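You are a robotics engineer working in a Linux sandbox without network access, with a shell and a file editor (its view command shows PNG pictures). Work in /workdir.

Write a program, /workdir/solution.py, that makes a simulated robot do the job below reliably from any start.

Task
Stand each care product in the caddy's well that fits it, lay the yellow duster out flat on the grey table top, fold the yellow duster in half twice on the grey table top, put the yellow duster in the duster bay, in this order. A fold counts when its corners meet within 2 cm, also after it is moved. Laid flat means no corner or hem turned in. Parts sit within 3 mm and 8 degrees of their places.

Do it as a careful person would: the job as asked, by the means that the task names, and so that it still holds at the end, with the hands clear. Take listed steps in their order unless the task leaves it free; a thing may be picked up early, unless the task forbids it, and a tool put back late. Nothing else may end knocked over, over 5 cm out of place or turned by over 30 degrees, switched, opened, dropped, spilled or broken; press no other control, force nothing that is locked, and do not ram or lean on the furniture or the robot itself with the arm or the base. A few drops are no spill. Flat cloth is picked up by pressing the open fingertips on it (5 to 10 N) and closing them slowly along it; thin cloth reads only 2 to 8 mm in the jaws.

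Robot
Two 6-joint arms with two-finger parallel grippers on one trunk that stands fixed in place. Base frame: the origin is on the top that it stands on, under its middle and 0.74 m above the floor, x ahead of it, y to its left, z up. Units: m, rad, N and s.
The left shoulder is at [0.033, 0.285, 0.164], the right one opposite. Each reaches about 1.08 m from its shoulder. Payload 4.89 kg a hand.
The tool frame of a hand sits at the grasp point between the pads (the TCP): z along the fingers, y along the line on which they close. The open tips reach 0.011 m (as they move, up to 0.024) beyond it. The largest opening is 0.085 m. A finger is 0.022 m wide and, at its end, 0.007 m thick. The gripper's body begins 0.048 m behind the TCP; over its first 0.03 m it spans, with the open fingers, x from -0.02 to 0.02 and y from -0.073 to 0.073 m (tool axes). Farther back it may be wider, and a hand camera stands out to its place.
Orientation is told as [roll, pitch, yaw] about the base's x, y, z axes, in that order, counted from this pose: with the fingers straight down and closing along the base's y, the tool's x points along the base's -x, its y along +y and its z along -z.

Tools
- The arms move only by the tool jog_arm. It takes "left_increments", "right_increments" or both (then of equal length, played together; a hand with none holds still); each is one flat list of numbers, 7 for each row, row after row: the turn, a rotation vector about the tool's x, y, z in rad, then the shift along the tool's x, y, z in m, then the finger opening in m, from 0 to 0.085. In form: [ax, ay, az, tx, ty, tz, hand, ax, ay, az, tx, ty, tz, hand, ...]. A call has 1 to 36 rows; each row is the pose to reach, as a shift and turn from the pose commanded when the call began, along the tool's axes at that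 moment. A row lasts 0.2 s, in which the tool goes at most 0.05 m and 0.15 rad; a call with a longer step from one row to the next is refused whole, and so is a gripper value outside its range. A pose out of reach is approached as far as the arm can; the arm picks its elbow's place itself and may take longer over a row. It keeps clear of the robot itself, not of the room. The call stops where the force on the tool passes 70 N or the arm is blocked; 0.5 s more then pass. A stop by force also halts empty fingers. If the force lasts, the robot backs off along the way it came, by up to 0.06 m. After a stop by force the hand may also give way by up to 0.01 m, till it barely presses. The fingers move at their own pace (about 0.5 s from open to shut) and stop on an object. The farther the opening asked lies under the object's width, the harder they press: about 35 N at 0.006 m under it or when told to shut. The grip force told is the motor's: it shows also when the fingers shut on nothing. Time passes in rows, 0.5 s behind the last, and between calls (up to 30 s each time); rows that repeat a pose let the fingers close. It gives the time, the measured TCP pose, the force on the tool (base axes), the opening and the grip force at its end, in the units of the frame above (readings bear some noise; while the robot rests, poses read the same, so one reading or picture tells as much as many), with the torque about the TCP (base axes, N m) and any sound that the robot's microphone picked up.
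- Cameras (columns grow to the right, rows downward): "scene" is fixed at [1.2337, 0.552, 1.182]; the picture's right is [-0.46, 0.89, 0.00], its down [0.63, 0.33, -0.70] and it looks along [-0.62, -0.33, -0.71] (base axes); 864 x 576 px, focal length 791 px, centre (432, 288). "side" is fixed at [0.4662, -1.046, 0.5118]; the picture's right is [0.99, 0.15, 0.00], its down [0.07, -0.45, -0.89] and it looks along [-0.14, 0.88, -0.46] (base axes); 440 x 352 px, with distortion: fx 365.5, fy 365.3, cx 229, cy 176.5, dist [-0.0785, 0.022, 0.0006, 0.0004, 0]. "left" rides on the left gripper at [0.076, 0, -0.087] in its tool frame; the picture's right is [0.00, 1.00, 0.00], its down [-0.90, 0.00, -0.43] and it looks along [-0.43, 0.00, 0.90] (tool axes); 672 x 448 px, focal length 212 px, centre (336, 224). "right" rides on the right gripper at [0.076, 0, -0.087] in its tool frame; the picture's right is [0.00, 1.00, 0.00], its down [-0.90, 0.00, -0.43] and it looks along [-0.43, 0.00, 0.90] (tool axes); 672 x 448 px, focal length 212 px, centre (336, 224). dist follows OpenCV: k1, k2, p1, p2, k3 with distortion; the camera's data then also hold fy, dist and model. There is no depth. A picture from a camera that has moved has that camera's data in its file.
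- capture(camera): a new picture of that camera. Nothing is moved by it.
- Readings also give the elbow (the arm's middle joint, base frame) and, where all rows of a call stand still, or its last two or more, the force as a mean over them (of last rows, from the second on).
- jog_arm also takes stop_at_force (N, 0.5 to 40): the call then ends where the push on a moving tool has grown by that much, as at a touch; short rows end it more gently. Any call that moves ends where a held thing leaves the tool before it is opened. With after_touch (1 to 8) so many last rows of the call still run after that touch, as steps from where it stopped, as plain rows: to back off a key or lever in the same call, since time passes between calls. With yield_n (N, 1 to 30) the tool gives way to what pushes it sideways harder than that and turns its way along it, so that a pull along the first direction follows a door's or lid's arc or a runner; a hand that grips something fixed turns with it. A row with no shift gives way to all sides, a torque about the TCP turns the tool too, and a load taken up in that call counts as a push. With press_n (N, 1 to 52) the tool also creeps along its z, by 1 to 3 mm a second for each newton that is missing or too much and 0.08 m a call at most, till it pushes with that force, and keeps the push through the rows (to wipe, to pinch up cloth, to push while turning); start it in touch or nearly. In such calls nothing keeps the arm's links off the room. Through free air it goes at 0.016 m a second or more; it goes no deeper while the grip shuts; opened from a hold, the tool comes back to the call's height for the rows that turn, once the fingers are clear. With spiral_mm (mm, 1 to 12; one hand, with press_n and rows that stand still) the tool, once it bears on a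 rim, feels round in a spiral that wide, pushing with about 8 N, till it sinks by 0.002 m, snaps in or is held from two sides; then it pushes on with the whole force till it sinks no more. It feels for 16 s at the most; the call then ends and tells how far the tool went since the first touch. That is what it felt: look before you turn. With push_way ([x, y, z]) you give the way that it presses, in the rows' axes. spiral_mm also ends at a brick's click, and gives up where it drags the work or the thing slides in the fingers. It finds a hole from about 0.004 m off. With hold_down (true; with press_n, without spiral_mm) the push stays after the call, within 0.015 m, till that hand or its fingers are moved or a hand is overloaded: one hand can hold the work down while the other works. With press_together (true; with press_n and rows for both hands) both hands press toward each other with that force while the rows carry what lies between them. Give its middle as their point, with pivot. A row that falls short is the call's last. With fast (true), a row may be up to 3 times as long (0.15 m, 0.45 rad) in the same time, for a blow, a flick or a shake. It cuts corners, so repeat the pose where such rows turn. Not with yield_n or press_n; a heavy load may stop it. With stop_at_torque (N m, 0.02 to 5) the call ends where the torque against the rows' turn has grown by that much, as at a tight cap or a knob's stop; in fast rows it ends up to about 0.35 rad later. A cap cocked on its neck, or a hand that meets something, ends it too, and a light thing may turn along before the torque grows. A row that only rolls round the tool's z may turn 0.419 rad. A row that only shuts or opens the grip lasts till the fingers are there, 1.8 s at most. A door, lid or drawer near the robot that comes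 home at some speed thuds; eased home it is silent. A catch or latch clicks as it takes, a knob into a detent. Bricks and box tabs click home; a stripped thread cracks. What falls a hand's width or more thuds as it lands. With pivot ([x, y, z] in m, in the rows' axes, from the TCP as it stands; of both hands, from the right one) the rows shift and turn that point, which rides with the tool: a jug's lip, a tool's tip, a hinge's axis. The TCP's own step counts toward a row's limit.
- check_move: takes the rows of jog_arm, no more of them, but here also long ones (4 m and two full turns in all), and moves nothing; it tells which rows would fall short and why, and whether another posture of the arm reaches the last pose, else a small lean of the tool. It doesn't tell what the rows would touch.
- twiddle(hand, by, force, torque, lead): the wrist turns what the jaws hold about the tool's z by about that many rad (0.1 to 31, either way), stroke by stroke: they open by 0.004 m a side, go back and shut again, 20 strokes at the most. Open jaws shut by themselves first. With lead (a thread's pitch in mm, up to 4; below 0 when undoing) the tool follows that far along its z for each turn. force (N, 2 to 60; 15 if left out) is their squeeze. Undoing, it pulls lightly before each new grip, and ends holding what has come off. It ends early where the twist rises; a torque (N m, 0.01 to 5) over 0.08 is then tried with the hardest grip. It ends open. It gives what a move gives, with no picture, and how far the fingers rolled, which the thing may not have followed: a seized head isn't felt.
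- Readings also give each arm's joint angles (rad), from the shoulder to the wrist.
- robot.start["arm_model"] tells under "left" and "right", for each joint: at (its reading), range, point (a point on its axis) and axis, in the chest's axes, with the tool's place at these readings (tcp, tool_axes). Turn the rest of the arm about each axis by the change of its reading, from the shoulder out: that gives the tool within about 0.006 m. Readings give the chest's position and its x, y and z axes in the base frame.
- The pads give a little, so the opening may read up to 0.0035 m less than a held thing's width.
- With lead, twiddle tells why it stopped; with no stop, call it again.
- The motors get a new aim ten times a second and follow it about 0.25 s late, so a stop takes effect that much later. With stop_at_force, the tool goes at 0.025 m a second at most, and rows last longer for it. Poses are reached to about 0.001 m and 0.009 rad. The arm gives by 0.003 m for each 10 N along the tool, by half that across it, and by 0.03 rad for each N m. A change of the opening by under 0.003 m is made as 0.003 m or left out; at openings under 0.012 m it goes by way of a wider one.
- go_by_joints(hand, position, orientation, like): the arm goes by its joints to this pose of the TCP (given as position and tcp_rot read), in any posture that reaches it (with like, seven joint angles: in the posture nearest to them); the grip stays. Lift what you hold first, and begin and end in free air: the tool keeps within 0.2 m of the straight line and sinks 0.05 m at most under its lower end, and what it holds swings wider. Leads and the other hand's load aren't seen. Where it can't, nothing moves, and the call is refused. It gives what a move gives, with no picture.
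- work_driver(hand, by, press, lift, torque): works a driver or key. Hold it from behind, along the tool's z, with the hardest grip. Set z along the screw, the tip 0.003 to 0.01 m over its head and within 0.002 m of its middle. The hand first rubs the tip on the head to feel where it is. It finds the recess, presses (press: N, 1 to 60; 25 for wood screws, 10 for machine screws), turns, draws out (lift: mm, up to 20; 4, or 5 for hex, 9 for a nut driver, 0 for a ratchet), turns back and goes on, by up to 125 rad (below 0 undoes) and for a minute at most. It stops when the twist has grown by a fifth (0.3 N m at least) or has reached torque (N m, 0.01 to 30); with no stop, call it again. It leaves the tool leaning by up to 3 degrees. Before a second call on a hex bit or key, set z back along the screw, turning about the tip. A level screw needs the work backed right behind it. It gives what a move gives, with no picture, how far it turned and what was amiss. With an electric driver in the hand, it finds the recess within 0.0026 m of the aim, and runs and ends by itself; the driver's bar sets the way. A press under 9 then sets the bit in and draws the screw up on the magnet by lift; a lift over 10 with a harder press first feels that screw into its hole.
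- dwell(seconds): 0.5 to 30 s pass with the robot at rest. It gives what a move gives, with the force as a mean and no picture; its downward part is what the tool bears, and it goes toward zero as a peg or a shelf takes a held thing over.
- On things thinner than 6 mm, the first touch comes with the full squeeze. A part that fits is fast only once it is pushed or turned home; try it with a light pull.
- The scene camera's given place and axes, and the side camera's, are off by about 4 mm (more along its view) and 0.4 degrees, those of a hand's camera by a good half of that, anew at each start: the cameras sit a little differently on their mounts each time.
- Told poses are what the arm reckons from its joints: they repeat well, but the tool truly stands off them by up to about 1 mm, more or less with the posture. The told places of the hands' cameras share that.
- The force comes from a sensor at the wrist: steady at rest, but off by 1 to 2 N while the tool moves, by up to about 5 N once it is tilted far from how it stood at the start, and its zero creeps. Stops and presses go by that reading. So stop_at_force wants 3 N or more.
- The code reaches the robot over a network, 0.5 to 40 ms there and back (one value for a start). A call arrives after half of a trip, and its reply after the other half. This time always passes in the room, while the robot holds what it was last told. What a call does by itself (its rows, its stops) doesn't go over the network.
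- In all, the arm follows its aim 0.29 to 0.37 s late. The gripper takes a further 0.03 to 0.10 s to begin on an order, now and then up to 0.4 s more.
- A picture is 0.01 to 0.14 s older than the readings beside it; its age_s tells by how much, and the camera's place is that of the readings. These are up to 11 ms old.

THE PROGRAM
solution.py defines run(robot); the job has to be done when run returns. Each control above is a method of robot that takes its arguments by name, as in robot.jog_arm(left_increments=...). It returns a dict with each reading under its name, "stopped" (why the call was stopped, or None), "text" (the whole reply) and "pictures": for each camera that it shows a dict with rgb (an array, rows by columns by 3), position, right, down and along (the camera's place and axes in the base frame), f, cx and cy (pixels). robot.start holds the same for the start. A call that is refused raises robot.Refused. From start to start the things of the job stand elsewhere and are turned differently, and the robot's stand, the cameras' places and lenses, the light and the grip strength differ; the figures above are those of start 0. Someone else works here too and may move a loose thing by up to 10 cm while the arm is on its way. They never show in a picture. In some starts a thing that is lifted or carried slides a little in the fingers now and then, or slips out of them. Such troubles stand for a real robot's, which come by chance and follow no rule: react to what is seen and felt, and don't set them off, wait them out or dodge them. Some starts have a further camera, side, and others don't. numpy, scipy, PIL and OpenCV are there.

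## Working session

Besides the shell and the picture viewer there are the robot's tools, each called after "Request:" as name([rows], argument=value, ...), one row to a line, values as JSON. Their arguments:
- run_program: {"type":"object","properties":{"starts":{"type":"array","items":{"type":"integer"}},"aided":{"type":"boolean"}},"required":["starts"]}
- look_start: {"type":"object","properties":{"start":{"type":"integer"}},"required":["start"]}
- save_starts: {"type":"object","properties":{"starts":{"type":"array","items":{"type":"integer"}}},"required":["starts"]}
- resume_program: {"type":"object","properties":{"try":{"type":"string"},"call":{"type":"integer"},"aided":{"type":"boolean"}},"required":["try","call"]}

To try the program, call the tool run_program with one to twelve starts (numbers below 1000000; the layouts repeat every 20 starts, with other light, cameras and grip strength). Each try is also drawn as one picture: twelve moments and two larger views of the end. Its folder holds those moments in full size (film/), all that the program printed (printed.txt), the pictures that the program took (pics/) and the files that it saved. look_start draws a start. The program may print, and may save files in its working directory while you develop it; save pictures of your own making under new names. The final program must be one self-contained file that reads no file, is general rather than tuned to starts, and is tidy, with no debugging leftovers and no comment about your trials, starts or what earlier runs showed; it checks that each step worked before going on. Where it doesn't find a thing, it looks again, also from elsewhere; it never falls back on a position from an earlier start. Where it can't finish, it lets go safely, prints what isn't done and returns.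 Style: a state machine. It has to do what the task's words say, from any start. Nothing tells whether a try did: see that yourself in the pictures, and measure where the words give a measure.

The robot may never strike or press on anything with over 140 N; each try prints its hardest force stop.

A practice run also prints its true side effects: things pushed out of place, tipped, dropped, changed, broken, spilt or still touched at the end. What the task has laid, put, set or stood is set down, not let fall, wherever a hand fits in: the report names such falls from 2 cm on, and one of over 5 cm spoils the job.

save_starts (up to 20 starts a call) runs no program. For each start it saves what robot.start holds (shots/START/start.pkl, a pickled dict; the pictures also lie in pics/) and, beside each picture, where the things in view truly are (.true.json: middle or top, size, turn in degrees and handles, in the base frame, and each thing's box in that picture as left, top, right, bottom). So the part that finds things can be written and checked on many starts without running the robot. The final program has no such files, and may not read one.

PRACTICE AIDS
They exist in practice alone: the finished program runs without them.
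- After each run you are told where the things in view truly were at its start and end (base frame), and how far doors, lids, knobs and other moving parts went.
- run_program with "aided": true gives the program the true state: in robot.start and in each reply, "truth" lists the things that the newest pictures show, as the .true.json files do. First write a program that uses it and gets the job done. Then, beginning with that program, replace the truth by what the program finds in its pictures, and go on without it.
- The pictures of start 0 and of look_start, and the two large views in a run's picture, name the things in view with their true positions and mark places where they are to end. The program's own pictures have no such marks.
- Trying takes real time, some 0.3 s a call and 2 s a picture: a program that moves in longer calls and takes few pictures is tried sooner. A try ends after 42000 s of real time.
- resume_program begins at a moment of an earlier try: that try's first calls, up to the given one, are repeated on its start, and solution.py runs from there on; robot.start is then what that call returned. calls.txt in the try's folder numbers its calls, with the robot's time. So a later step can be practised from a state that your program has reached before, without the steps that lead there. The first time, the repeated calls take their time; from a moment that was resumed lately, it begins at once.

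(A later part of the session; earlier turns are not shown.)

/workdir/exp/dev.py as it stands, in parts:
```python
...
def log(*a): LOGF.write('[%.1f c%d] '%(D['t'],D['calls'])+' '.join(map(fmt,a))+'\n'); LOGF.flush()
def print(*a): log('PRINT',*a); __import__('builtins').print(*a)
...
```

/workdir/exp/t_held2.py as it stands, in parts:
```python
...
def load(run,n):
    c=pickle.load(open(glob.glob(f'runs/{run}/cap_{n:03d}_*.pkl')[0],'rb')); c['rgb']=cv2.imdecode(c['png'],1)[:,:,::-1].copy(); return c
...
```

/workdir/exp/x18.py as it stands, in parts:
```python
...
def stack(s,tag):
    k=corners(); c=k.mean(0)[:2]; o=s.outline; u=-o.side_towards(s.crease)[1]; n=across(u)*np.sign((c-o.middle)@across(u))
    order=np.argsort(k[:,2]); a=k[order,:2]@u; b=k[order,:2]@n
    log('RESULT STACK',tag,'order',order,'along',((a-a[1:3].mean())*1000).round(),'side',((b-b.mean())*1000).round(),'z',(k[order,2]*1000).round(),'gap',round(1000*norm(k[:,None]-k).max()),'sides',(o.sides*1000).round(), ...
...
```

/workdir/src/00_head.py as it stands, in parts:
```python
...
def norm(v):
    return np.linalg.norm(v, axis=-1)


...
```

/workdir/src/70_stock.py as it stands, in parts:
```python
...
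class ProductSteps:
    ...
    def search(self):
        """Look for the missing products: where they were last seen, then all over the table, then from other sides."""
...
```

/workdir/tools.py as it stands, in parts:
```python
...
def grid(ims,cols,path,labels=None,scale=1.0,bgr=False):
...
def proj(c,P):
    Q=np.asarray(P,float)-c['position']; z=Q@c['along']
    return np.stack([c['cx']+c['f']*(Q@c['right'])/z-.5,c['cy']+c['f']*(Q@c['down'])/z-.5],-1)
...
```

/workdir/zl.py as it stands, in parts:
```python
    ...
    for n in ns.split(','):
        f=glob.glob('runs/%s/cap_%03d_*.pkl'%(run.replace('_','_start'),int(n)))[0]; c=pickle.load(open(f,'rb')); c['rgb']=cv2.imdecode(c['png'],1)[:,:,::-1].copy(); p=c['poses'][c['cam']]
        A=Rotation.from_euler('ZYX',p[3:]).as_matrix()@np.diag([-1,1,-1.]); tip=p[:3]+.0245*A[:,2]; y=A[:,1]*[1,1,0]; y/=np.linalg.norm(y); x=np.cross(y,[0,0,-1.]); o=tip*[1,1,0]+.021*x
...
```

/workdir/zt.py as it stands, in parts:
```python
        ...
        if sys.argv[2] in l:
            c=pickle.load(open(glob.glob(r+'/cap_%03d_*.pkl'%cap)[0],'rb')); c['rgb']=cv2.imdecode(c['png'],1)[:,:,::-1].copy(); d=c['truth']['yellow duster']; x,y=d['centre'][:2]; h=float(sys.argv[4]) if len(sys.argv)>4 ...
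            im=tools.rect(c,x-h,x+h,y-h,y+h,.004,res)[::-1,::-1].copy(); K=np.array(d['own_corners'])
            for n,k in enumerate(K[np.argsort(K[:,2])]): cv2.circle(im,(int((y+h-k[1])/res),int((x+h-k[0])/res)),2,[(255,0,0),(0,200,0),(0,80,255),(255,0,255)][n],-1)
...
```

View /workdir/v/g.png

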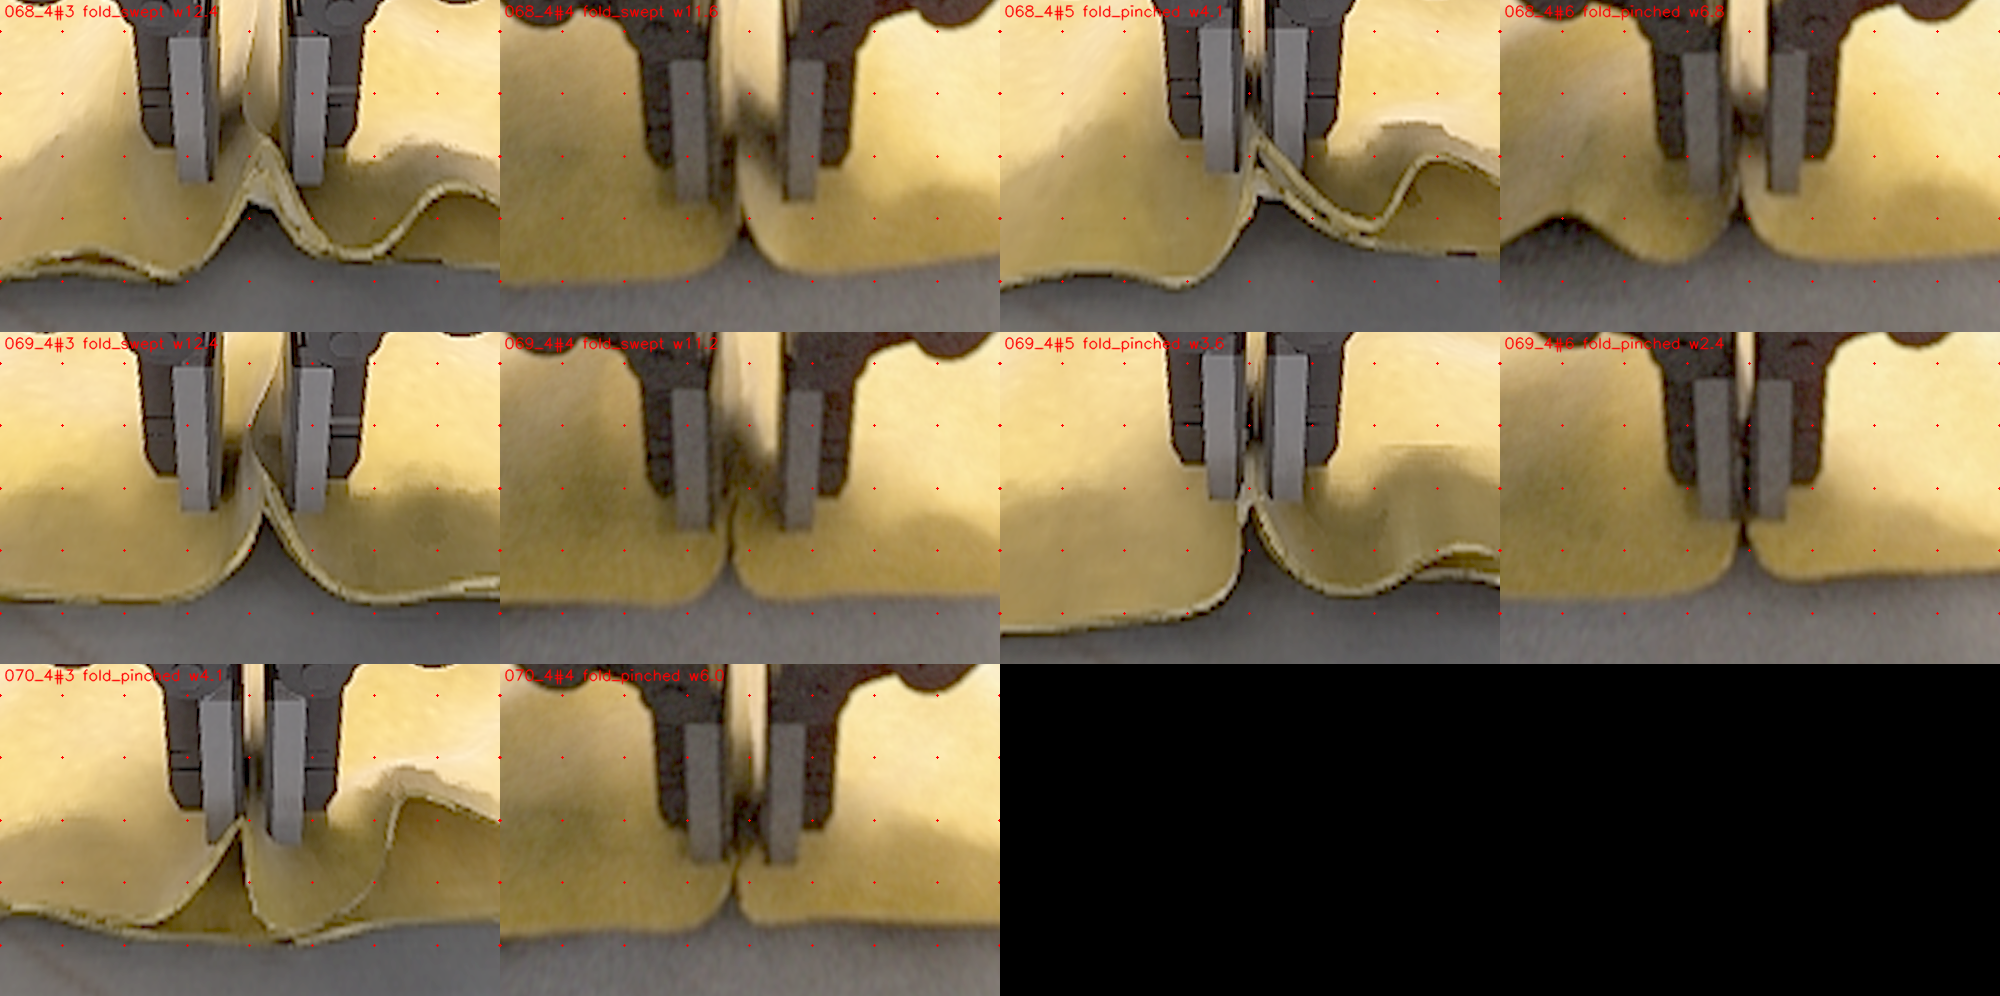

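```bash
cd /workdir; grep -h "jog" runs/068_start4/log.txt runs/069_start4/log.txt runs/070_start4/log.txt | grep -v "jog 1 \|jog 24" | cut -c1-330 | sed 's/push_way[^}]*//' | head -24
```

```text
[452.0 c5]   jog 2   l [0.433, 0.0017, 0.0263, -3.131, -0.304, -0.005] w 0.0464 F [-0.3, -0.3, 0.1] r [0.3027, -0.0018, 0.0269, 0.01, -0.3, -0.001] w 0.0464 F [1.2, -0.6, 0.4]
[455.9 c6]   jog 10 {'press_n': 12.0, '}  l [0.4349, 0.0002, 0.0279, -3.127, -0.295, 0.0] w 0.0116 F [-1.3, -0.2, 12.1] r [0.3022, -0.0004, 0.0279, 0.007, -0.309, 0.007] w 0.0124 F [0.1, 0.5, 15.0]
[457.2 c9]   jog 6  stopped in row 3 (left hand): the held thing left the tool; the commanded pose is now the measured one l [0.4336, 0.0016, 0.0286, -3.126, -0.298, -0.004] w 0.0068 F [-0.3, -0.4, -0.2] r [0.3014, -0.0024, 0.0291, 0.01, -0.305, 0.0] w 0.0041 F [1.8, 0.5, 0.7]
[461.2 c12]   jog 15   l [0.1832, 0.0647, 0.1934, -1.569, -0.295, 0.003] w 0.0036 F [0.8, 1.6, -0.7] r [0.1821, -0.0659, 0.1933, 1.569, -0.302, -0.003] w 0.0041 F [1.0, -0.4, 0.7]
[464.4 c14]   jog 12   l [0.4416, 0.0632, 0.0312, -1.564, -0.293, -0.897] w 0.0036 F [-1.3, 1.8, -0.6] r [0.4423, -0.063, 0.0324, 1.569, -0.3, 0.896] w 0.0036 F [1.0, -0.6, 2.1]
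[466.3 c17]   jog 4   l [0.4416, 0.0633, 0.031, -1.564, -0.293, -0.897] w 0.0204 F [-1.4, 2.2, -0.4] r [0.4423, -0.0632, 0.0321, 1.569, -0.3, 0.897] w 0.0204 F [1.2, -1.0, 2.3]
[468.6 c18]   jog 3   l [0.5039, 0.0776, 0.0786, -1.564, -0.293, -0.897] w 0.0204 F [-1.2, 2.2, -0.6] r [0.5045, -0.0782, 0.0794, 1.569, -0.3, 0.897] w 0.0204 F [0.4, -0.9, 2.7]
[472.3 c19]   jog 15   l [0.497, 0.498, 0.4013, 0.003, -0.002, 0.002] w 0.0852 F [0.1, -0.4, -0.2] r [0.4198, 0.0, 0.2299, 0.002, -0.007, 0.0] w 0.0852 F [1.6, -0.3, -0.4]
[451.1 c5]   jog 2   l [0.4332, -0.0042, 0.026, -3.126, -0.3, 0.0] w 0.0464 F [-0.3, -0.2, 1.1] r [0.302, -0.0071, 0.0269, 0.01, -0.3, 0.0] w 0.0464 F [1.4, -0.7, 0.4]
[454.4 c6]   jog 10 {'press_n': 12.0, '}  l [0.4352, -0.0046, 0.0282, -3.122, -0.293, -0.01] w 0.0112 F [0.1, 2.5, 10.2] r [0.3021, -0.0064, 0.0282, 0.009, -0.307, -0.009] w 0.0124 F [2.4, -4.1, 12.5]
[457.0 c9]   jog 6   l [0.4338, -0.004, 0.0296, -3.128, -0.302, 0.002] w 0.0024 F [-0.9, 0.0, -0.3] r [0.3013, -0.007, 0.03, 0.009, -0.304, -0.004] w 0.0036 F [2.2, 0.5, 0.3]
[460.7 c12]   jog 15   l [0.1813, 0.0654, 0.1927, -1.567, -0.296, 0.0] w 0.002 F [0.6, 1.5, -1.2] r [0.1823, -0.0663, 0.1922, 1.571, -0.302, 0.002] w 0.0036 F [0.7, -0.1, 1.3]
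[463.9 c14]   jog 12   l [0.4405, 0.0636, 0.0305, -1.566, -0.299, -0.897] w 0.002 F [-0.4, 1.5, -0.7] r [0.4418, -0.0633, 0.0305, 1.567, -0.302, 0.896] w 0.0036 F [0.7, -0.6, 2.9]
[470.4 c17]   jog 4   l [0.4404, 0.0636, 0.0301, -1.566, -0.299, -0.897] w 0.0196 F [-0.7, 2.3, -0.5] r [0.4415, -0.0632, 0.0299, 1.576, -0.3, 0.896] w 0.0204 F [1.2, -1.0, 1.8]
[471.7 c18]   jog 3   l [0.5033, 0.0782, 0.0776, -1.566, -0.299, -0.897] w 0.0196 F [-1.1, 2.0, -1.0] r [0.5039, -0.0784, 0.0772, 1.576, -0.3, 0.896] w 0.0204 F [1.1, -0.7, 1.8]
[475.4 c19]   jog 15   l [0.4968, 0.5, 0.4001, 0.003, 0.002, -0.003] w 0.0852 F [0.1, -0.4, -0.2] r [0.4196, -0.0004, 0.2279, 0.002, -0.006, -0.002] w 0.0852 F [1.3, -0.2, -0.2]
[451.1 c5]   jog 2   l [0.4335, -0.0045, 0.027, -3.128, -0.3, -0.002] w 0.0408 F [-0.2, 0.1, 0.4] r [0.3019, -0.0068, 0.0278, 0.01, -0.3, -0.002] w 0.0405 F [1.3, -0.1, 0.8]
[459.2 c6]   jog 11 {'press_n': 12.0, '}  l [0.435, -0.0051, 0.0279, -3.124, -0.298, -0.005] w 0.006 F [-1.8, 0.5, 11.0] r [0.302, -0.0069, 0.028, 0.007, -0.305, 0.004] w 0.0041 F [4.5, 0.8, 5.6]
[463.0 c9]   jog 15   l [0.185, 0.0652, 0.1961, -1.573, -0.299, 0.002] w 0.002 F [0.8, 1.1, -1.0] r [0.1855, -0.0653, 0.1954, 1.574, -0.298, 0.0] w 0.0024 F [1.5, 0.5, 0.7]
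[466.1 c11]   jog 12   l [0.4435, 0.0641, 0.0304, -1.567, -0.301, -0.899] w 0.002 F [-0.9, -0.4, -0.8] r [0.4444, -0.0624, 0.0294, 1.571, -0.302, 0.899] w 0.0024 F [1.0, 1.2, 2.5]
[472.7 c14]   jog 4   l [0.4434, 0.0639, 0.0303, -1.567, -0.301, -0.899] w 0.0201 F [-0.7, 1.6, -0.7] r [0.4444, -0.0626, 0.0289, 1.567, -0.3, 0.901] w 0.0204 F [0.6, -0.3, 2.7]
[474.0 c15]   jog 3   l [0.5059, 0.0786, 0.0776, -1.567, -0.3, -0.897] w 0.0201 F [-1.3, 1.8, -1.0] r [0.5073, -0.0772, 0.0767, 1.567, -0.3, 0.901] w 0.0204 F [1.0, -0.9, 1.8]
[477.7 c16]   jog 15   l [0.4971, 0.5008, 0.4001, 0.005, -0.002, 0.0] w 0.0852 F [-0.1, 0.3, -0.2] r [0.4231, 0.0001, 0.2282, 0.002, -0.002, 0.0] w 0.0852 F [2.1, -0.7, 0.4]
```

```bash
cd /workdir; sed -n 74,149p src/44_outline.py; sed -n 1,28p src/44_outline.py; cat exp/story.py
```

```text
                crossing = a + u * (across(b - a) @ v) / (across(u) @ v)
                place = crossing if norm(crossing - place) < 0.006 else place
            corners.append(Corner(place, np.array([u, v]), np.array([m, n])))
        return corners

    def distance(self, points):
        """How far points lie outside the outline."""
        contour = np.float32(self.points)
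        return np.array([-cv2.pointPolygonTest(contour, (float(x), float(y)), True) for x, y in points])

    def inward(self, point):
        """The direction from a point of the outline into the cloth."""
        around = direction(np.arange(36) * math.pi / 18)
        return unit(around[self.distance(point + 0.04 * around) < 0].sum(0) + 0.01 * (self.middle - point))

    @cached_property
    def frame(self):
        """The corners, counterclockwise, between the four straight lines that follow the outline best."""
        corners = cv2.boxPoints(cv2.minAreaRect(np.float32(self.points))).astype(float)
        if across(corners[1] - corners[0]) @ (corners[2] - corners[1]) < 0:
            corners = corners[::-1]
        normals, offsets = [], []
        for a, b in zip(corners, np.roll(corners, -1, 0)):
            along, inside = np.array([unit(b - a), across(unit(b - a))]) @ (self.points - (a + b) / 2).T
            near = (np.abs(along) < 0.4 * norm(b - a)) & (inside < 0.04)
            slope, offset = np.polyfit(along[near], inside[near], 1) if near.sum() > 20 else (0.0, 0.0)
            normals.append(across(unit(b - a)) - np.clip(slope, -0.3, 0.3) * unit(b - a))
            offsets.append(normals[-1] @ (a + b) / 2 + offset)
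        return np.array([np.linalg.solve([normals[i - 1], normals[i]], [offsets[i - 1], offsets[i]]) for i in range(4)])

    @property
    def sides(self):
        return norm(np.roll(self.frame, -1, 0) - self.frame)

    def side_towards(self, way):
        """Both ends of the frame's side that faces this way, and the direction from it into the cloth."""
        ends = np.stack([self.frame, np.roll(self.frame, -1, 0)], 1)
        inwards = across(unit(ends[:, 1] - ends[:, 0]))
        side = np.argmin(inwards @ way)
        return ends[side], inwards[side]

    @property
    def dent(self):
        """How far the cloth falls short of its frame, as it does at a turned-in corner."""
        return self.distance(np.linspace(self.frame, np.roll(self.frame, -1, 0), 20).reshape(-1, 2)).max()


class TableMap:
    """Finds the duster from above, and remembers the yellow paint marks that it must ignore."""

    def __init__(self):
        self.marks = np.zeros(MAP_SHAPE, bool)

    @staticmethod
    def yellow(picture, caddy, points):
        """Which of these points look like the duster, and which are in view."""
        over_caddy = caddy.footprint(points) < 0.015
        pixels = picture.project(at_height(points, np.where(over_caddy, BAY_FLOOR + 0.004, 0.002)))
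        colour = sampled(picture.colour, pixels)
        seen = picture.sees(pixels) & (norm(points - caddy.to_base((-0.02, 0, 0))[:2]) > 0.07)
        return seen & (yellowness(colour) > np.where(over_caddy, 0.38, 0.29)) & (colour[..., 0] > 0.3), seen

    def outline(self, picture, caddy):
        yellow, seen = self.yellow(picture, caddy, MAP)
        yellow = cv2.morphologyEx(np.uint8(yellow), cv2.MORPH_OPEN, disc(0.0015)) > 0
        labels, count = ndimage.label(yellow & ~self.marks)
        sizes = np.bincount(labels.ravel())[1:]
        if not count or sizes.max() * MAP_CELL ** 2 < 0.008:
            return None
        cloth = ndimage.binary_fill_holes(labels == 1 + sizes.argmax())
        apart = seen & (cv2.dilate(np.uint8(cloth), disc(0.02)) == 0) & (caddy.footprint(MAP) > 0.015)
        self.marks[apart] = cv2.dilate(np.uint8(yellow & apart), disc(0.003))[apart] > 0
        cloth |= yellow & self.marks & (cv2.morphologyEx(np.uint8(cloth), cv2.MORPH_CLOSE, disc(0.12)) > 0)
        return Outline(cloth, ~seen)


# ---------------------------------------------------------------- seeing the duster

SIDE = 0.32
MAP_CORNER, MAP_CELL, MAP_SHAPE = np.array([0.0, -0.66]), 0.0015, (440, 880)
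MAP = MAP_CORNER + MAP_CELL * np.stack(np.indices(MAP_SHAPE), -1)


def disc(radius):
    size = 2 * round(radius / MAP_CELL) + 1
    return cv2.getStructuringElement(cv2.MORPH_ELLIPSE, (size, size))


@dataclass
class Corner:
    """A corner of an outline with its two edges, as directions and straight lengths."""
    place: np.ndarray
    edges: np.ndarray
    lengths: np.ndarray

    @property
    def angle(self):
        return math.acos(np.clip(self.edges[0] @ self.edges[1], -1, 1))

    @property
    def inward(self):
        return unit(self.edges.sum(0))


import sys,re,glob
for run in sorted((r for p in sys.argv[1:] for r in glob.glob('runs/'+(p.replace('_','_start') if '_' in p else p+'_start*'))),key=lambda r:int(r.split('start')[1])):
    out=[];state=None;cap=0;t0=None
    for l in open(run+'/log.txt'):
        m=re.search(r'cap (\d+) \w+ inspect',l)
        if m: cap=int(m[1])
        if ' STATE ' in l:
            state=l.split()[-1]
            if state=='INSPECT' and t0 is None: t0=l.split()[0][1:]
            if state in('HANG','OPEN_OUT','SPREAD','FOLD','STOW','SMOOTH'): out.append({'SMOOTH':'M','HANG':'H','OPEN_OUT':'O','SPREAD':'S','FOLD':'FOLD','STOW':'STOW'}[state])
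        if state=='INSPECT' and re.search(r'\]   find ',l):
            m=re.search(r'TRUE (\S+)',l); out.append(' %s'%(m and int(round(100*float(m[1])))))
        if 'PRINT' in l and t0: out.append('!')
        if 'CRASH' in l: out.append('CRASH')
        if 'FOLDED?' in l: w=l.split('FOLDED?')[1].split(); out.append('[#%d f%s %s %smm]'%(cap,w[0],w[1][0],w[3]))
    print(run[5:],'t',t0,''.join(out))
```

```bash
cd /workdir; python3 - <<'EOF'
import glob,re,numpy as np
for d in sorted(glob.glob('runs/062_start*'),key=lambda d:int(d.split('start')[1])):
    L=open(d+'/log.txt').read().splitlines(); last=None; cap=None
    for i,l in enumerate(L):
        if ' cap ' in l and 'inspect' in l: cap=l.split(' cap ')[1].split()[0]
        if ' find ' in l and 'area' in l: last=l
        if 'lies_flat' in l and 'True' in l:
            m=re.search(r'area (\S+).*sides (\[.*?\]) dent (\d+).*TRUE (\S+) (\S+) (\[\[.*\]\]) pairs (.*)',last)
            nxt=[k for k in L[i:] if 'FOLDED?' in k][:1]
            c=np.array(eval(m[6]))
            print(d[9:],l.split()[0],'cap',cap,'A',m[1],m[2].replace('.0',''),'dent',m[3],'open',m[4],'top',m[5],'z',(c[:,2]*1000).astype(int),m[7].replace('.0',''),'->',nxt and nxt[0].split('FOLDED?')[1][:20])
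EOF
```

```text
start0 [325.2 cap 56 A 1.036 [320, 327, 328, 325] dent 10 open 1.0 top 0.01 z [1 5 1 6] [315, 320, 321, 327, 453, 454] ->  1 True gap 7 [[-0.7
start0 [669.5 cap 96 A 1.038 [325, 326, 322, 325] dent 3 open 1.0 top 0.007 z [1 1 1 1] [321, 325, 326, 327, 459, 460] ->  1 True gap 5 [[-0.2
start1 [394.3 cap 64 A 1.043 [326, 326, 322, 327] dent 3 open 1.0 top 0.008 z [5 1 1 3] [318, 327, 327, 327, 454, 465] ->  1 True gap 11 [[0.2
start5 [428.3 cap 66 A 1.043 [327, 325, 323, 326] dent 2 open 0.99 top 0.007 z [4 7 1 2] [322, 324, 328, 329, 459, 463] ->  1 True gap 5 [[0.75
start5 [941.3 cap 130 A 1.037 [322, 328, 323, 323] dent 4 open 1.0 top 0.008 z [2 6 3 1] [321, 322, 324, 327, 452, 463] ->  1 True gap 29 [[-6.
start6 [361.7 cap 59 A 1.041 [324, 327, 323, 324] dent 4 open 1.0 top 0.005 z [1 1 3 2] [324, 326, 326, 328, 459, 463] ->  1 True gap 3 [[-0.7
start6 [693.4 cap 95 A 1.033 [326, 321, 324, 324] dent 8 open 0.99 top 0.018 z [ 1  1  2 18] [314, 318, 326, 326, 443, 465] ->  1 True gap 28 [[-2.
start9 [473.7 cap 73 A 1.048 [327, 329, 322, 325] dent 9 open 1.0 top 0.011 z [ 1 11  4  1] [306, 312, 326, 327, 437, 462] ->  1 True gap 26 [[-5.
start9 [679.2 cap 94 A 1.039 [323, 327, 325, 325] dent 10 open 0.99 top 0.011 z [ 1 10  5  1] [313, 319, 321, 322, 440, 462] ->  1 True gap 18 [[0.5
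start11 [726.1 cap 102 A 1.025 [322, 322, 327, 319] dent 7 open 0.99 top 0.009 z [1 1 5 9] [319, 320, 322, 323, 446, 462] ->  1 True gap 10 [[-1.
start11 [1037.0 cap 138 A 1.032 [326, 323, 322, 323] dent 7 open 1.0 top 0.012 z [ 1  5  4 10] [317, 321, 323, 325, 446, 464] ->  1 True gap 33 [[-10
start12 [576.5 cap 81 A 1.032 [320, 325, 328, 322] dent 10 open 1.0 top 0.019 z [ 1  1  2 10] [311, 317, 320, 326, 444, 456] ->  1 True gap 9 [[-2.2
start12 [902.5 cap 119 A 1.040 [324, 327, 325, 323] dent 5 open 0.99 top 0.007 z [1 2 1 1] [321, 323, 324, 325, 457, 458] ->  1 True gap 5 [[0.5,
start14 [382.1 cap 61 A 1.037 [323, 325, 326, 325] dent 6 open 1.0 top 0.008 z [1 2 3 7] [318, 322, 325, 326, 455, 458] ->  1 True gap 8 [[0.25
start14 [859.8 cap 106 A 1.043 [325, 324, 325, 327] dent 2 open 1.0 top 0.008 z [5 8 4 8] [322, 323, 324, 325, 452, 463] ->  1 True gap 12 [[-0.
start15 [353.8 cap 60 A 1.030 [325, 323, 321, 324] dent 4 open 1.0 top 0.008 z [2 7 2 4] [321, 323, 324, 326, 450, 465] ->  1 True gap 10 [[-0.
start15 [746.4 cap 101 A 1.032 [328, 326, 321, 320] dent 5 open 1.0 top 0.01 z [ 1  1  3 10] [317, 322, 323, 325, 449, 461] ->  1 True gap 21 [[-2.
start15 [995.0 cap 130 A 1.031 [325, 323, 323, 323] dent 7 open 1.0 top 0.011 z [ 1  1  3 11] [312, 314, 323, 326, 438, 463] ->  1 True gap 25 [[-4.
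start17 [320.9 cap 56 A 1.037 [327, 323, 322, 326] dent 5 open 1.0 top 0.008 z [1 7 1 3] [321, 324, 324, 327, 455, 461] ->  1 True gap 7 [[-1.2
start18 [353.9 cap 63 A 1.038 [327, 328, 322, 323] dent 7 open 1.0 top 0.007 z [1 1 1 5] [318, 322, 325, 326, 456, 457] ->  1 True gap 21 [[-5.
start18 [687.1 cap 103 A 1.038 [327, 322, 321, 328] dent 6 open 0.99 top 0.013 z [ 1  1  1 13] [318, 318, 323, 325, 448, 460] ->  1 True gap 20 [[-5.
start18 [952.7 cap 132 A 1.042 [322, 328, 329, 322] dent 8 open 1.0 top 0.011 z [ 1  1  3 11] [314, 321, 322, 325, 442, 465] ->  1 True gap 13 [[1.0
start19 [316.8 cap 54 A 1.036 [326, 324, 323, 324] dent 8 open 1.0 top 0.007 z [1 1 1 7] [317, 319, 327, 328, 454, 459] ->  1 True gap 7 [[-2.2
```

```bash
cd /workdir; cat zt.py; cat > zk.py <<'EOF'
"""zk.py cols res half run_start:cap ... : top views to scale with true corners"""
import pickle,glob,cv2,numpy as np,sys,tools
ims=[];lab=[];res=float(sys.argv[2]);half=float(sys.argv[3])
for spec in sys.argv[4:]:
    run,ns=spec.split(':')
    for n in ns.split(','):
        f=glob.glob('runs/%s/cap_%03d_*.pkl'%(run.replace('_','_start'),int(n)))[0]; c=pickle.load(open(f,'rb')); c['rgb']=cv2.imdecode(c['png'],1)[:,:,::-1].copy()
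        d=c['truth']['yellow duster']; K=np.array(d['own_corners']); o=np.array(d['centre'])
        s=np.arange(-half,half,res); P=np.stack(np.broadcast_arrays(o[0]-s[:,None],o[1]-s[None,:],.002),-1); uv=tools.proj(c,P).astype('f4')
        g=cv2.remap(c['rgb'],uv[...,0],uv[...,1],cv2.INTER_CUBIC)
        for i,k in enumerate(K):
            p=(int((o[1]-k[1]+half)/res),int((o[0]-k[0]+half)/res)); cv2.circle(g,p,2,(255,0,0),-1); cv2.putText(g,'%d:%d'%(i,k[2]*1000),(p[0]+4,p[1]+12*(i%2)),0,.35,(0,0,255))
        ims.append(g); lab.append(run+'#'+n)
tools.grid(ims,int(sys.argv[1]),'v/g.png',lab)
EOF
python3 exp/story.py 062
```

```text
"""zt.py RUN tag [cols] : top-down rectified view around the duster for captures with this tag"""
import sys,glob,tools,cv2,numpy as np,pickle,re
ims=[];lab=[]
for r in sorted(glob.glob('runs/%s_start*'%sys.argv[1]),key=lambda r:int(r.split('start')[1])):
    L=open(r+'/log.txt').read().splitlines(); cap=0
    for l in L:
        m=re.search(r'cap (\d+) \w+ inspect$',l)
        if m: cap=int(m[1])
        if sys.argv[2] in l:
            c=pickle.load(open(glob.glob(r+'/cap_%03d_*.pkl'%cap)[0],'rb')); c['rgb']=cv2.imdecode(c['png'],1)[:,:,::-1].copy(); d=c['truth']['yellow duster']; x,y=d['centre'][:2]; h=float(sys.argv[4]) if len(sys.argv)>4 else .125; res=2*h/330
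            im=tools.rect(c,x-h,x+h,y-h,y+h,.004,res)[::-1,::-1].copy(); K=np.array(d['own_corners'])
            for n,k in enumerate(K[np.argsort(K[:,2])]): cv2.circle(im,(int((y+h-k[1])/res),int((x+h-k[0])/res)),2,[(255,0,0),(0,200,0),(0,80,255),(255,0,255)][n],-1)
            ims.append(im); g=re.search(r'gap (\d+)',l); lab.append('%s #%d gap %s'%(r.split('start')[1],cap,g and g[1]))
tools.grid(ims,int(sys.argv[3]),'v/g.png',lab)
062_start0 t 216.3  32H 54O 61S 99M 100FOLD 51[#61 f1 T 7mm]FOLD 27[#68 f2 T 28mm]STOW 27[#76 f2 T 21mm]H 19H 23H 39O 38S 52S 72S 99M 99M 100FOLD 51[#101 f1 T 5mm]FOLD 28[#108 f2 F 30mm]STOW 28[#116 f2 F 30mm]!H 24H 34O 36S! 37S 49H 48O 47S 68S 88M 93!
062_start1 t 215.7  30H 27O! 38S 83M 83M 91S 92M 93M 100FOLD 50[#69 f1 T 11mm]FOLD 26[#76 f2 T 20mm]STOW 27[#84 f2 T 18mm]H 17H 23H 26H 33S 30H 26H 26H 32S 33S 47H 34S 37S 26H 37O 46S 86M 90M 98S 100!
062_start5 t 217.0  32H 33O 37S 52S 79S 90M 93M 95S 99M 99FOLD 53[#71 f1 T 5mm]FOLD 27[#78 f2 T 28mm]STOW 27[#86 f2 F 25mm]STOW! 27!H 17H! 18H! 19H 33S 68S 89M 97M 98S 91M 96M 97S 95M 95M 99S 99M 99M 100S 93M 94M 100FOLD 49[#135 f1 T 29mm]!H 33S 44S 54!
062_start6 t 242.3  33H 54O 59S 100M 100M 100FOLD 53[#64 f1 T 3mm]FOLD 28[#71 f2 F 32mm]!H 26H 23H 30S 66S 67S 88M 88M 93S 100M 100M 99FOLD 52[#100 f1 T 28mm]!H 44O 47S 47S 46H 38O! 31S 38S! 37H 47!
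062_start9 t 209.3  28H 50O 40S 95M 98M 100S 94M 96M 100S 100M 100M 99S 98M 100FOLD 53[#78 f1 T 26mm]!H 37S 35S 61S 97M 96M 96S 94M 99FOLD 52[#99 f1 T 18mm]FOLD 28[#106 f2 F 49mm]!H 28H 24H 27H 33S 43S 48H 35!
062_start11 t 238.4  32H 57O 55S 98M 96M 99S 85M 84M 86S! 74S! 66H 55O 53S 92M 94M 98S 88M 90M 91S 89M 91M 98S! 93S 96M 96M 99FOLD 50[#107 f1 T 10mm]FOLD 29[#114 f2 F 51mm]!H 26H 34S 47S 97M 97M 98S 94M 96M 99S 100M 100FOLD 51[#143 f1 T 33mm]!!
062_start12 t 264.7  35H 24H 30S 59S 61S 58H 32O 42S 77S 93M 96M 100FOLD 52[#86 f1 T 9mm]FOLD 27[#93 f2 F 29mm]STOW 27[#101 f2 F 33mm]!H 24H 23H 27H 31S 60S 96M 98M 99FOLD 53[#124 f1 T 5mm]FOLD 27[#131 f2 F 35mm]!!
062_start14 t 212.4  27H 32O 43S 84M 87M 93S 100M 100FOLD 50[#66 f1 T 8mm]FOLD 27[#73 f2 F 41mm]!H 25H 17H 24H 24H 34O 46S 49S 53H 38O 48S 87M 91M 95S 99M 100FOLD 50[#111 f1 T 12mm]FOLD 28[#118 f2 F 25mm]STOW 28[#126 f2 F 45mm]!!
062_start15 t 227.4  28H 37O! 59S 97M 98M 100FOLD 53[#65 f1 T 10mm]FOLD 27[#72 f2 F 31mm]!H 29H 23H 40O 41S 52S 50H 41O 49S 85M 93M 99S 99M 100FOLD 51[#106 f1 T 21mm]FOLD 27[#113 f2 F 31mm]!H 23H 35S 38S 65S 92M 99M 100FOLD 51[#135 f1 T 25mm]!!
062_start17 t 208.0  31H 52O 62S 93M 97M 100FOLD 53[#61 f1 T 7mm]FOLD 28[#68 f2 F 25mm]STOW 27[#75 f2 T 21mm]H 26H 17H 24H 21H 26H 28H 35O 35S 46S 51H 47O 41S 54S 51H 35O 53S 90M 94M 95S 97M 98M 98S 98M 97M 99!
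062_start18 t 247.5  33H 70O 64S 99M 100FOLD 50[#68 f1 T 21mm]FOLD 26[#75 f2 T 27mm]STOW 26[#83 f2 T 26mm]H 22H 32O 32S 52S 93M 97M 97S 98M 99FOLD 50[#108 f1 T 20mm]FOLD 29[#115 f2 F 122mm]!H 27H 41O 38S 39S 59S 94M 98M 100FOLD 50[#137 f1 T 13mm]FOLD 29!!
062_start19 t 216.1  32H 50O 64S 96M 100FOLD 53[#59 f1 T 7mm]FOLD 27[#66 f2 F 29mm]STOW! 27[#69 f2 F 29mm]STOW 26[#77 f2 T 20mm]H 23H 23H 21H 31O 38S 38S 61S 85M 88M 86S 88M 89M 91S 97M 96M 98S 100M 99M 99S 98M 98M! 98S 100M 99M 98H 44!
```

```bash
cd /workdir; python3 zk.py 6 .0012 .195 062_5:130,135 062_6:95,100 062_9:73,78 062_11:138,143 062_15:101,106,130,135 062_18:63,68,103,108 062_9:94,99
```

```text
(no output)
```

View /workdir/v/g.png

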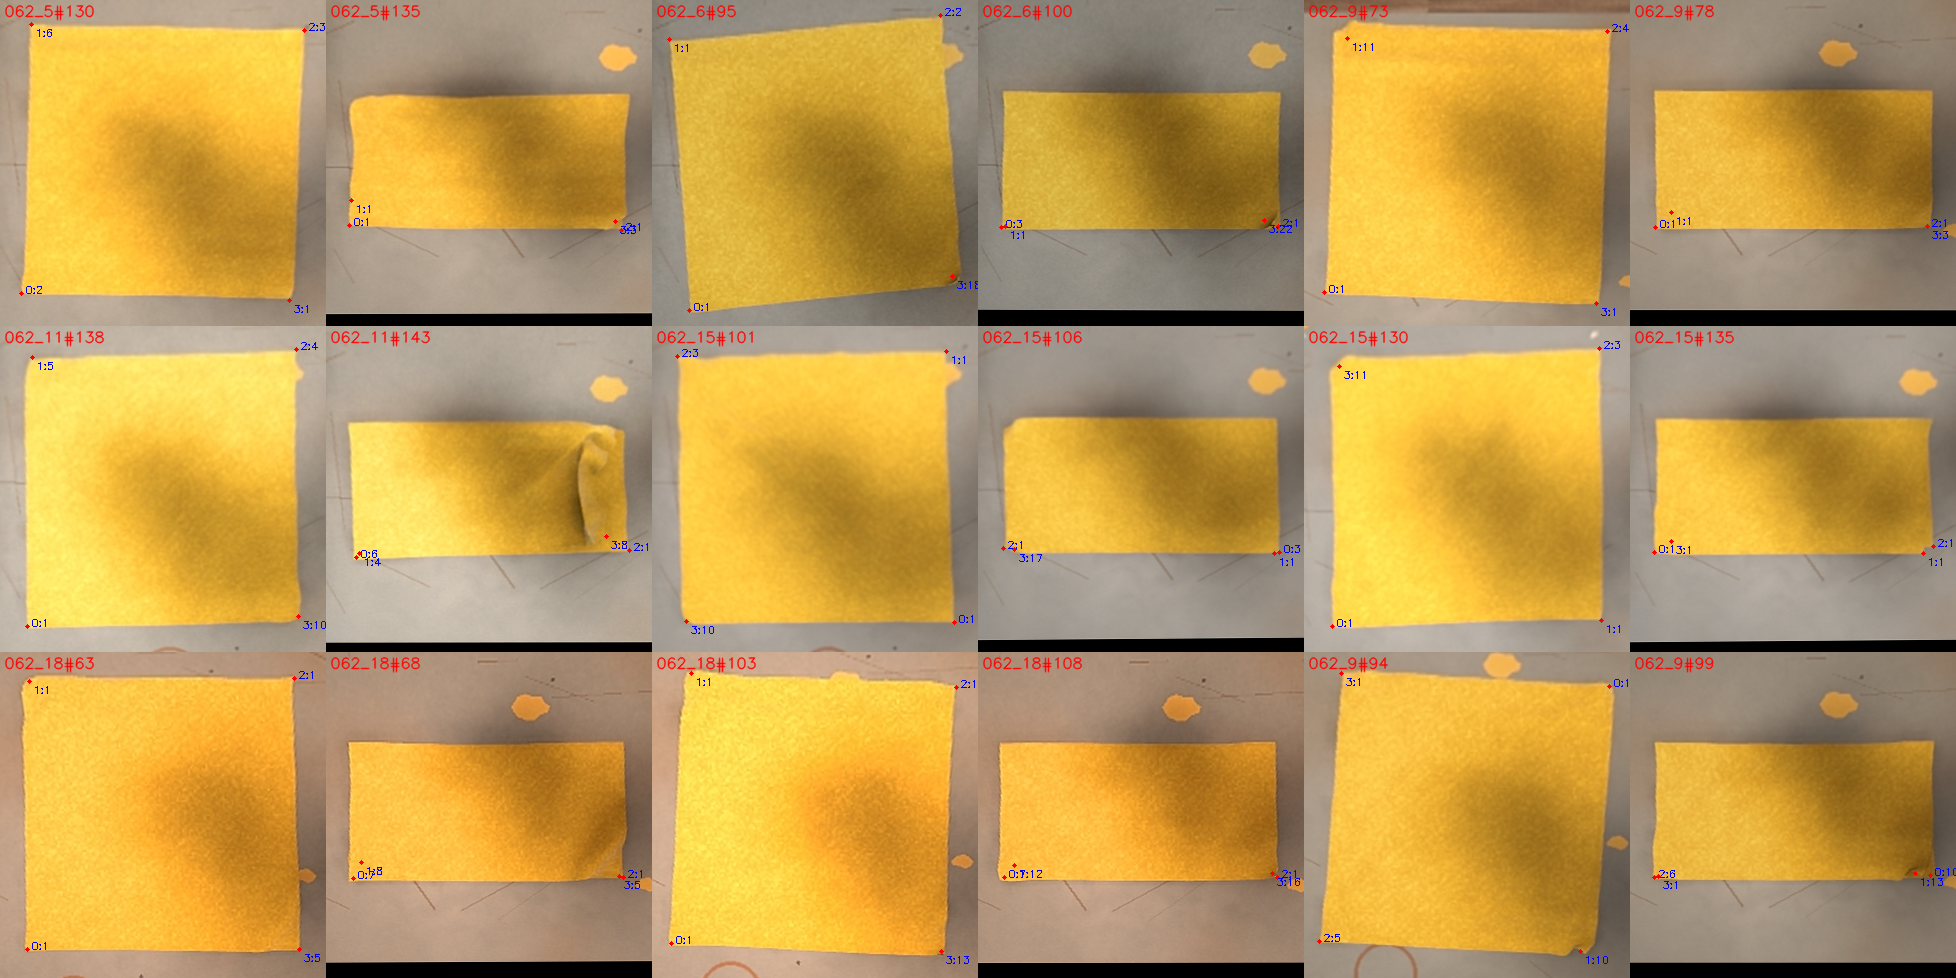

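```bash
cd /workdir; python3 - <<'EOF'
import glob,re,numpy as np
for d in sorted(glob.glob('runs/062_start*'),key=lambda d:int(d.split('start')[1])):
    L=open(d+'/log.txt').read().splitlines(); prev=None; act=None; plan=None; out=[]
    for i,l in enumerate(L):
        if ' STATE ' in l and 'INSPECT' not in l and 'RECOVER' not in l: act=l.split()[-1]
        if 'best_plan' in l: plan=[np.array(eval(x)) for x in re.findall(r'(?:left|right), (\[[^\]]*\])',l)]
        if ' find ' in l and 'area' in l:
            m=re.search(r'area (\S+).*sides (\[.*?\]) dent (\d+).*TRUE (\S+) (\S+) (\[\[.*\]\]) pairs (.*)',l); c=np.array(eval(m[6]))
            if float(m[4])>.955 and prev is not None and plan:
                idx=[int(np.argmin(np.linalg.norm(prev[:,:2]-p,axis=1))) for p in plan]
                out.append('%s%s z%s d%d/%d dent%s'%(act[:2],''.join(map(str,sorted(idx))),','.join(str(int(z*1000)) for z in c[:,2]),1000*np.linalg.norm(c[0,:2]-c[2,:2]),1000*np.linalg.norm(c[1,:2]-c[3,:2]),m[3]))
            elif out and out[-1]!='|': out.append('|')
            prev=c
    print(d[9:],' ; '.join(out).replace('; | ;','\n      '))
EOF
```

```text
start0 SP12 z1,5,1,6 d452/451 dent9 ; SM12 z1,5,1,6 d454/453 dent10 
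       SP03 z1,1,1,1 d452/452 dent8 ; SM03 z1,1,1,1 d456/455 dent9 ; SM12 z1,1,1,1 d460/459 dent3 ; |
start1 SM01 z5,1,1,3 d465/453 dent3 
       SM03 z5,1,3,19 d460/409 dent14 ; SP03 z6,1,6,10 d456/429 dent10
start5 SP23 z4,7,1,2 d461/456 dent2 ; SM23 z4,7,1,2 d462/458 dent2 
       SM03 z4,8,3,1 d455/402 dent22 ; SM12 z4,5,1,3 d460/408 dent22 
       SM12 z4,6,1,1 d454/424 dent17 ; SM03 z1,6,2,1 d461/424 dent14 
       SM12 z3,6,1,1 d462/431 dent12 ; SP12 z2,5,2,1 d461/427 dent12 ; SM12 z2,6,2,1 d463/430 dent13 ; SM03 z3,6,3,1 d462/434 dent14 
       SM12 z2,6,3,1 d462/452 dent4 ; |
start6 SP23 z1,1,5,1 d455/459 dent5 ; SM03 z1,1,5,2 d456/459 dent6 ; SM12 z1,1,3,2 d459/463 dent4 
       SP12 z1,1,5,24 d461/430 dent16 ; SM12 z1,1,3,24 d462/432 dent17 ; SM03 z1,1,2,18 d464/442 dent8 ; |
start9 SM03 z1,29,8,1 d456/430 dent11 ; SM12 z1,20,7,1 d461/427 dent14 
       SM12 z1,11,3,1 d457/427 dent8 ; SM03 z1,11,3,1 d457/432 dent14 ; SP03 z1,11,4,1 d455/434 dent13 ; SM03 z1,11,4,1 d458/435 dent14 ; SM12 z1,10,4,1 d460/439 dent11 ; SP12 z1,12,5,1 d458/431 dent9 ; SM12 z1,11,4,1 d462/436 dent9 
       SP03 z1,8,5,4 d435/422 dent21 ; SM03 z1,8,6,1 d435/427 dent20 ; SM12 z1,2,5,1 d457/420 dent10 
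       SM12 z1,10,5,1 d461/439 dent10 ; |
start11 SP01 z1,9,2,1 d427/447 dent12 ; SM01 z1,10,2,1 d424/453 dent7 ; SM23 z1,10,1,2 d439/457 dent8 
       SM23 z1,1,3,7 d453/456 dent4 
       SM23 z1,1,5,9 d461/408 dent11 
       SP01 z1,1,6,10 d458/416 dent12 ; SM01 z1,1,6,10 d460/413 dent10 ; SM23 z1,1,5,9 d461/446 dent7 
       SP03 z1,3,4,9 d444/441 dent15 ; SM03 z3,4,5,9 d451/443 dent13 ; SM12 z2,1,5,9 d448/451 dent8 
       SM12 z1,1,4,10 d456/429 dent7 ; SM03 z1,5,4,10 d460/441 dent9 ; SP03 z1,5,4,10 d463/442 dent7 ; SM03 z1,5,4,10 d463/445 dent7 ; |
start12 SM01 z1,1,1,14 d446/412 dent17 ; SM23 z1,1,2,10 d456/443 dent10 
       SP23 z1,5,1,1 d443/445 dent9 ; SM23 z1,5,1,1 d449/449 dent8 ; SM01 z1,2,1,1 d457/457 dent5 ; |
start14 SP03 z1,2,3,7 d456/454 dent6 ; SM03 z1,2,3,7 d457/455 dent6 
       SP12 z4,9,5,8 d462/449 dent3 ; SM12 z5,8,4,8 d463/452 dent2 ; |
start15 SP01 z1,7,1,4 d446/443 dent12 ; SM01 z2,7,1,4 d461/444 dent5 ; SM23 z2,7,2,4 d465/449 dent4 
       SM03 z1,1,6,14 d461/432 dent11 ; SP03 z1,1,2,9 d459/437 dent11 ; SM03 z1,1,3,10 d461/449 dent5 
       SM23 z1,1,2,11 d461/430 dent9 ; SM01 z1,1,3,11 d463/437 dent7 ; |
start17 SM23 z1,9,1,3 d456/436 dent7 ; SM01 z1,7,1,3 d461/455 dent5 
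       SP01 z3,14,5,1 d452/413 dent18 ; SM01 z2,14,5,1 d463/416 dent16 ; SM23 z2,14,4,1 d463/420 dent14 ; SP23 z2,15,4,1 d462/398 dent17 ; SM23 z2,15,4,1 d462/400 dent16 ; SM01 z2,15,4,1 d463/401 dent17
start18 SP03 z1,1,1,5 d453/453 dent8 ; SM03 z1,1,1,5 d456/456 dent7 
       SM12 z1,1,1,12 d448/408 dent22 ; SM03 z1,1,1,10 d455/416 dent15 ; SP03 z1,1,1,10 d455/445 dent8 ; SM03 z1,1,1,13 d459/448 dent6 
       SM01 z1,1,3,16 d460/418 dent12 ; SM23 z1,1,3,11 d464/441 dent8 ; |
start19 SP03 z1,1,2,8 d448/445 dent8 ; SM23 z1,1,1,7 d458/454 dent8 
       SP23 z1,1,1,1 d455/381 dent29 ; SM23 z1,1,1,1 d461/374 dent22 ; SM01 z1,1,1,1 d465/386 dent24 ; SP01 z1,2,1,1 d463/394 dent25 ; SM01 z1,1,1,1 d464/397 dent26 ; SM23 z1,1,1,1 d463/404 dent25 ; SP23 z1,2,1,1 d451/397 dent19 ; SM23 z1,1,2,1 d460/397 dent21 
       SP01 z1,2,1,1 d461/404 dent23 ; SM01 z1,1,1,1 d462/404 dent23 ; SM23 z1,1,1,1 d460/411 dent23 ; |
```

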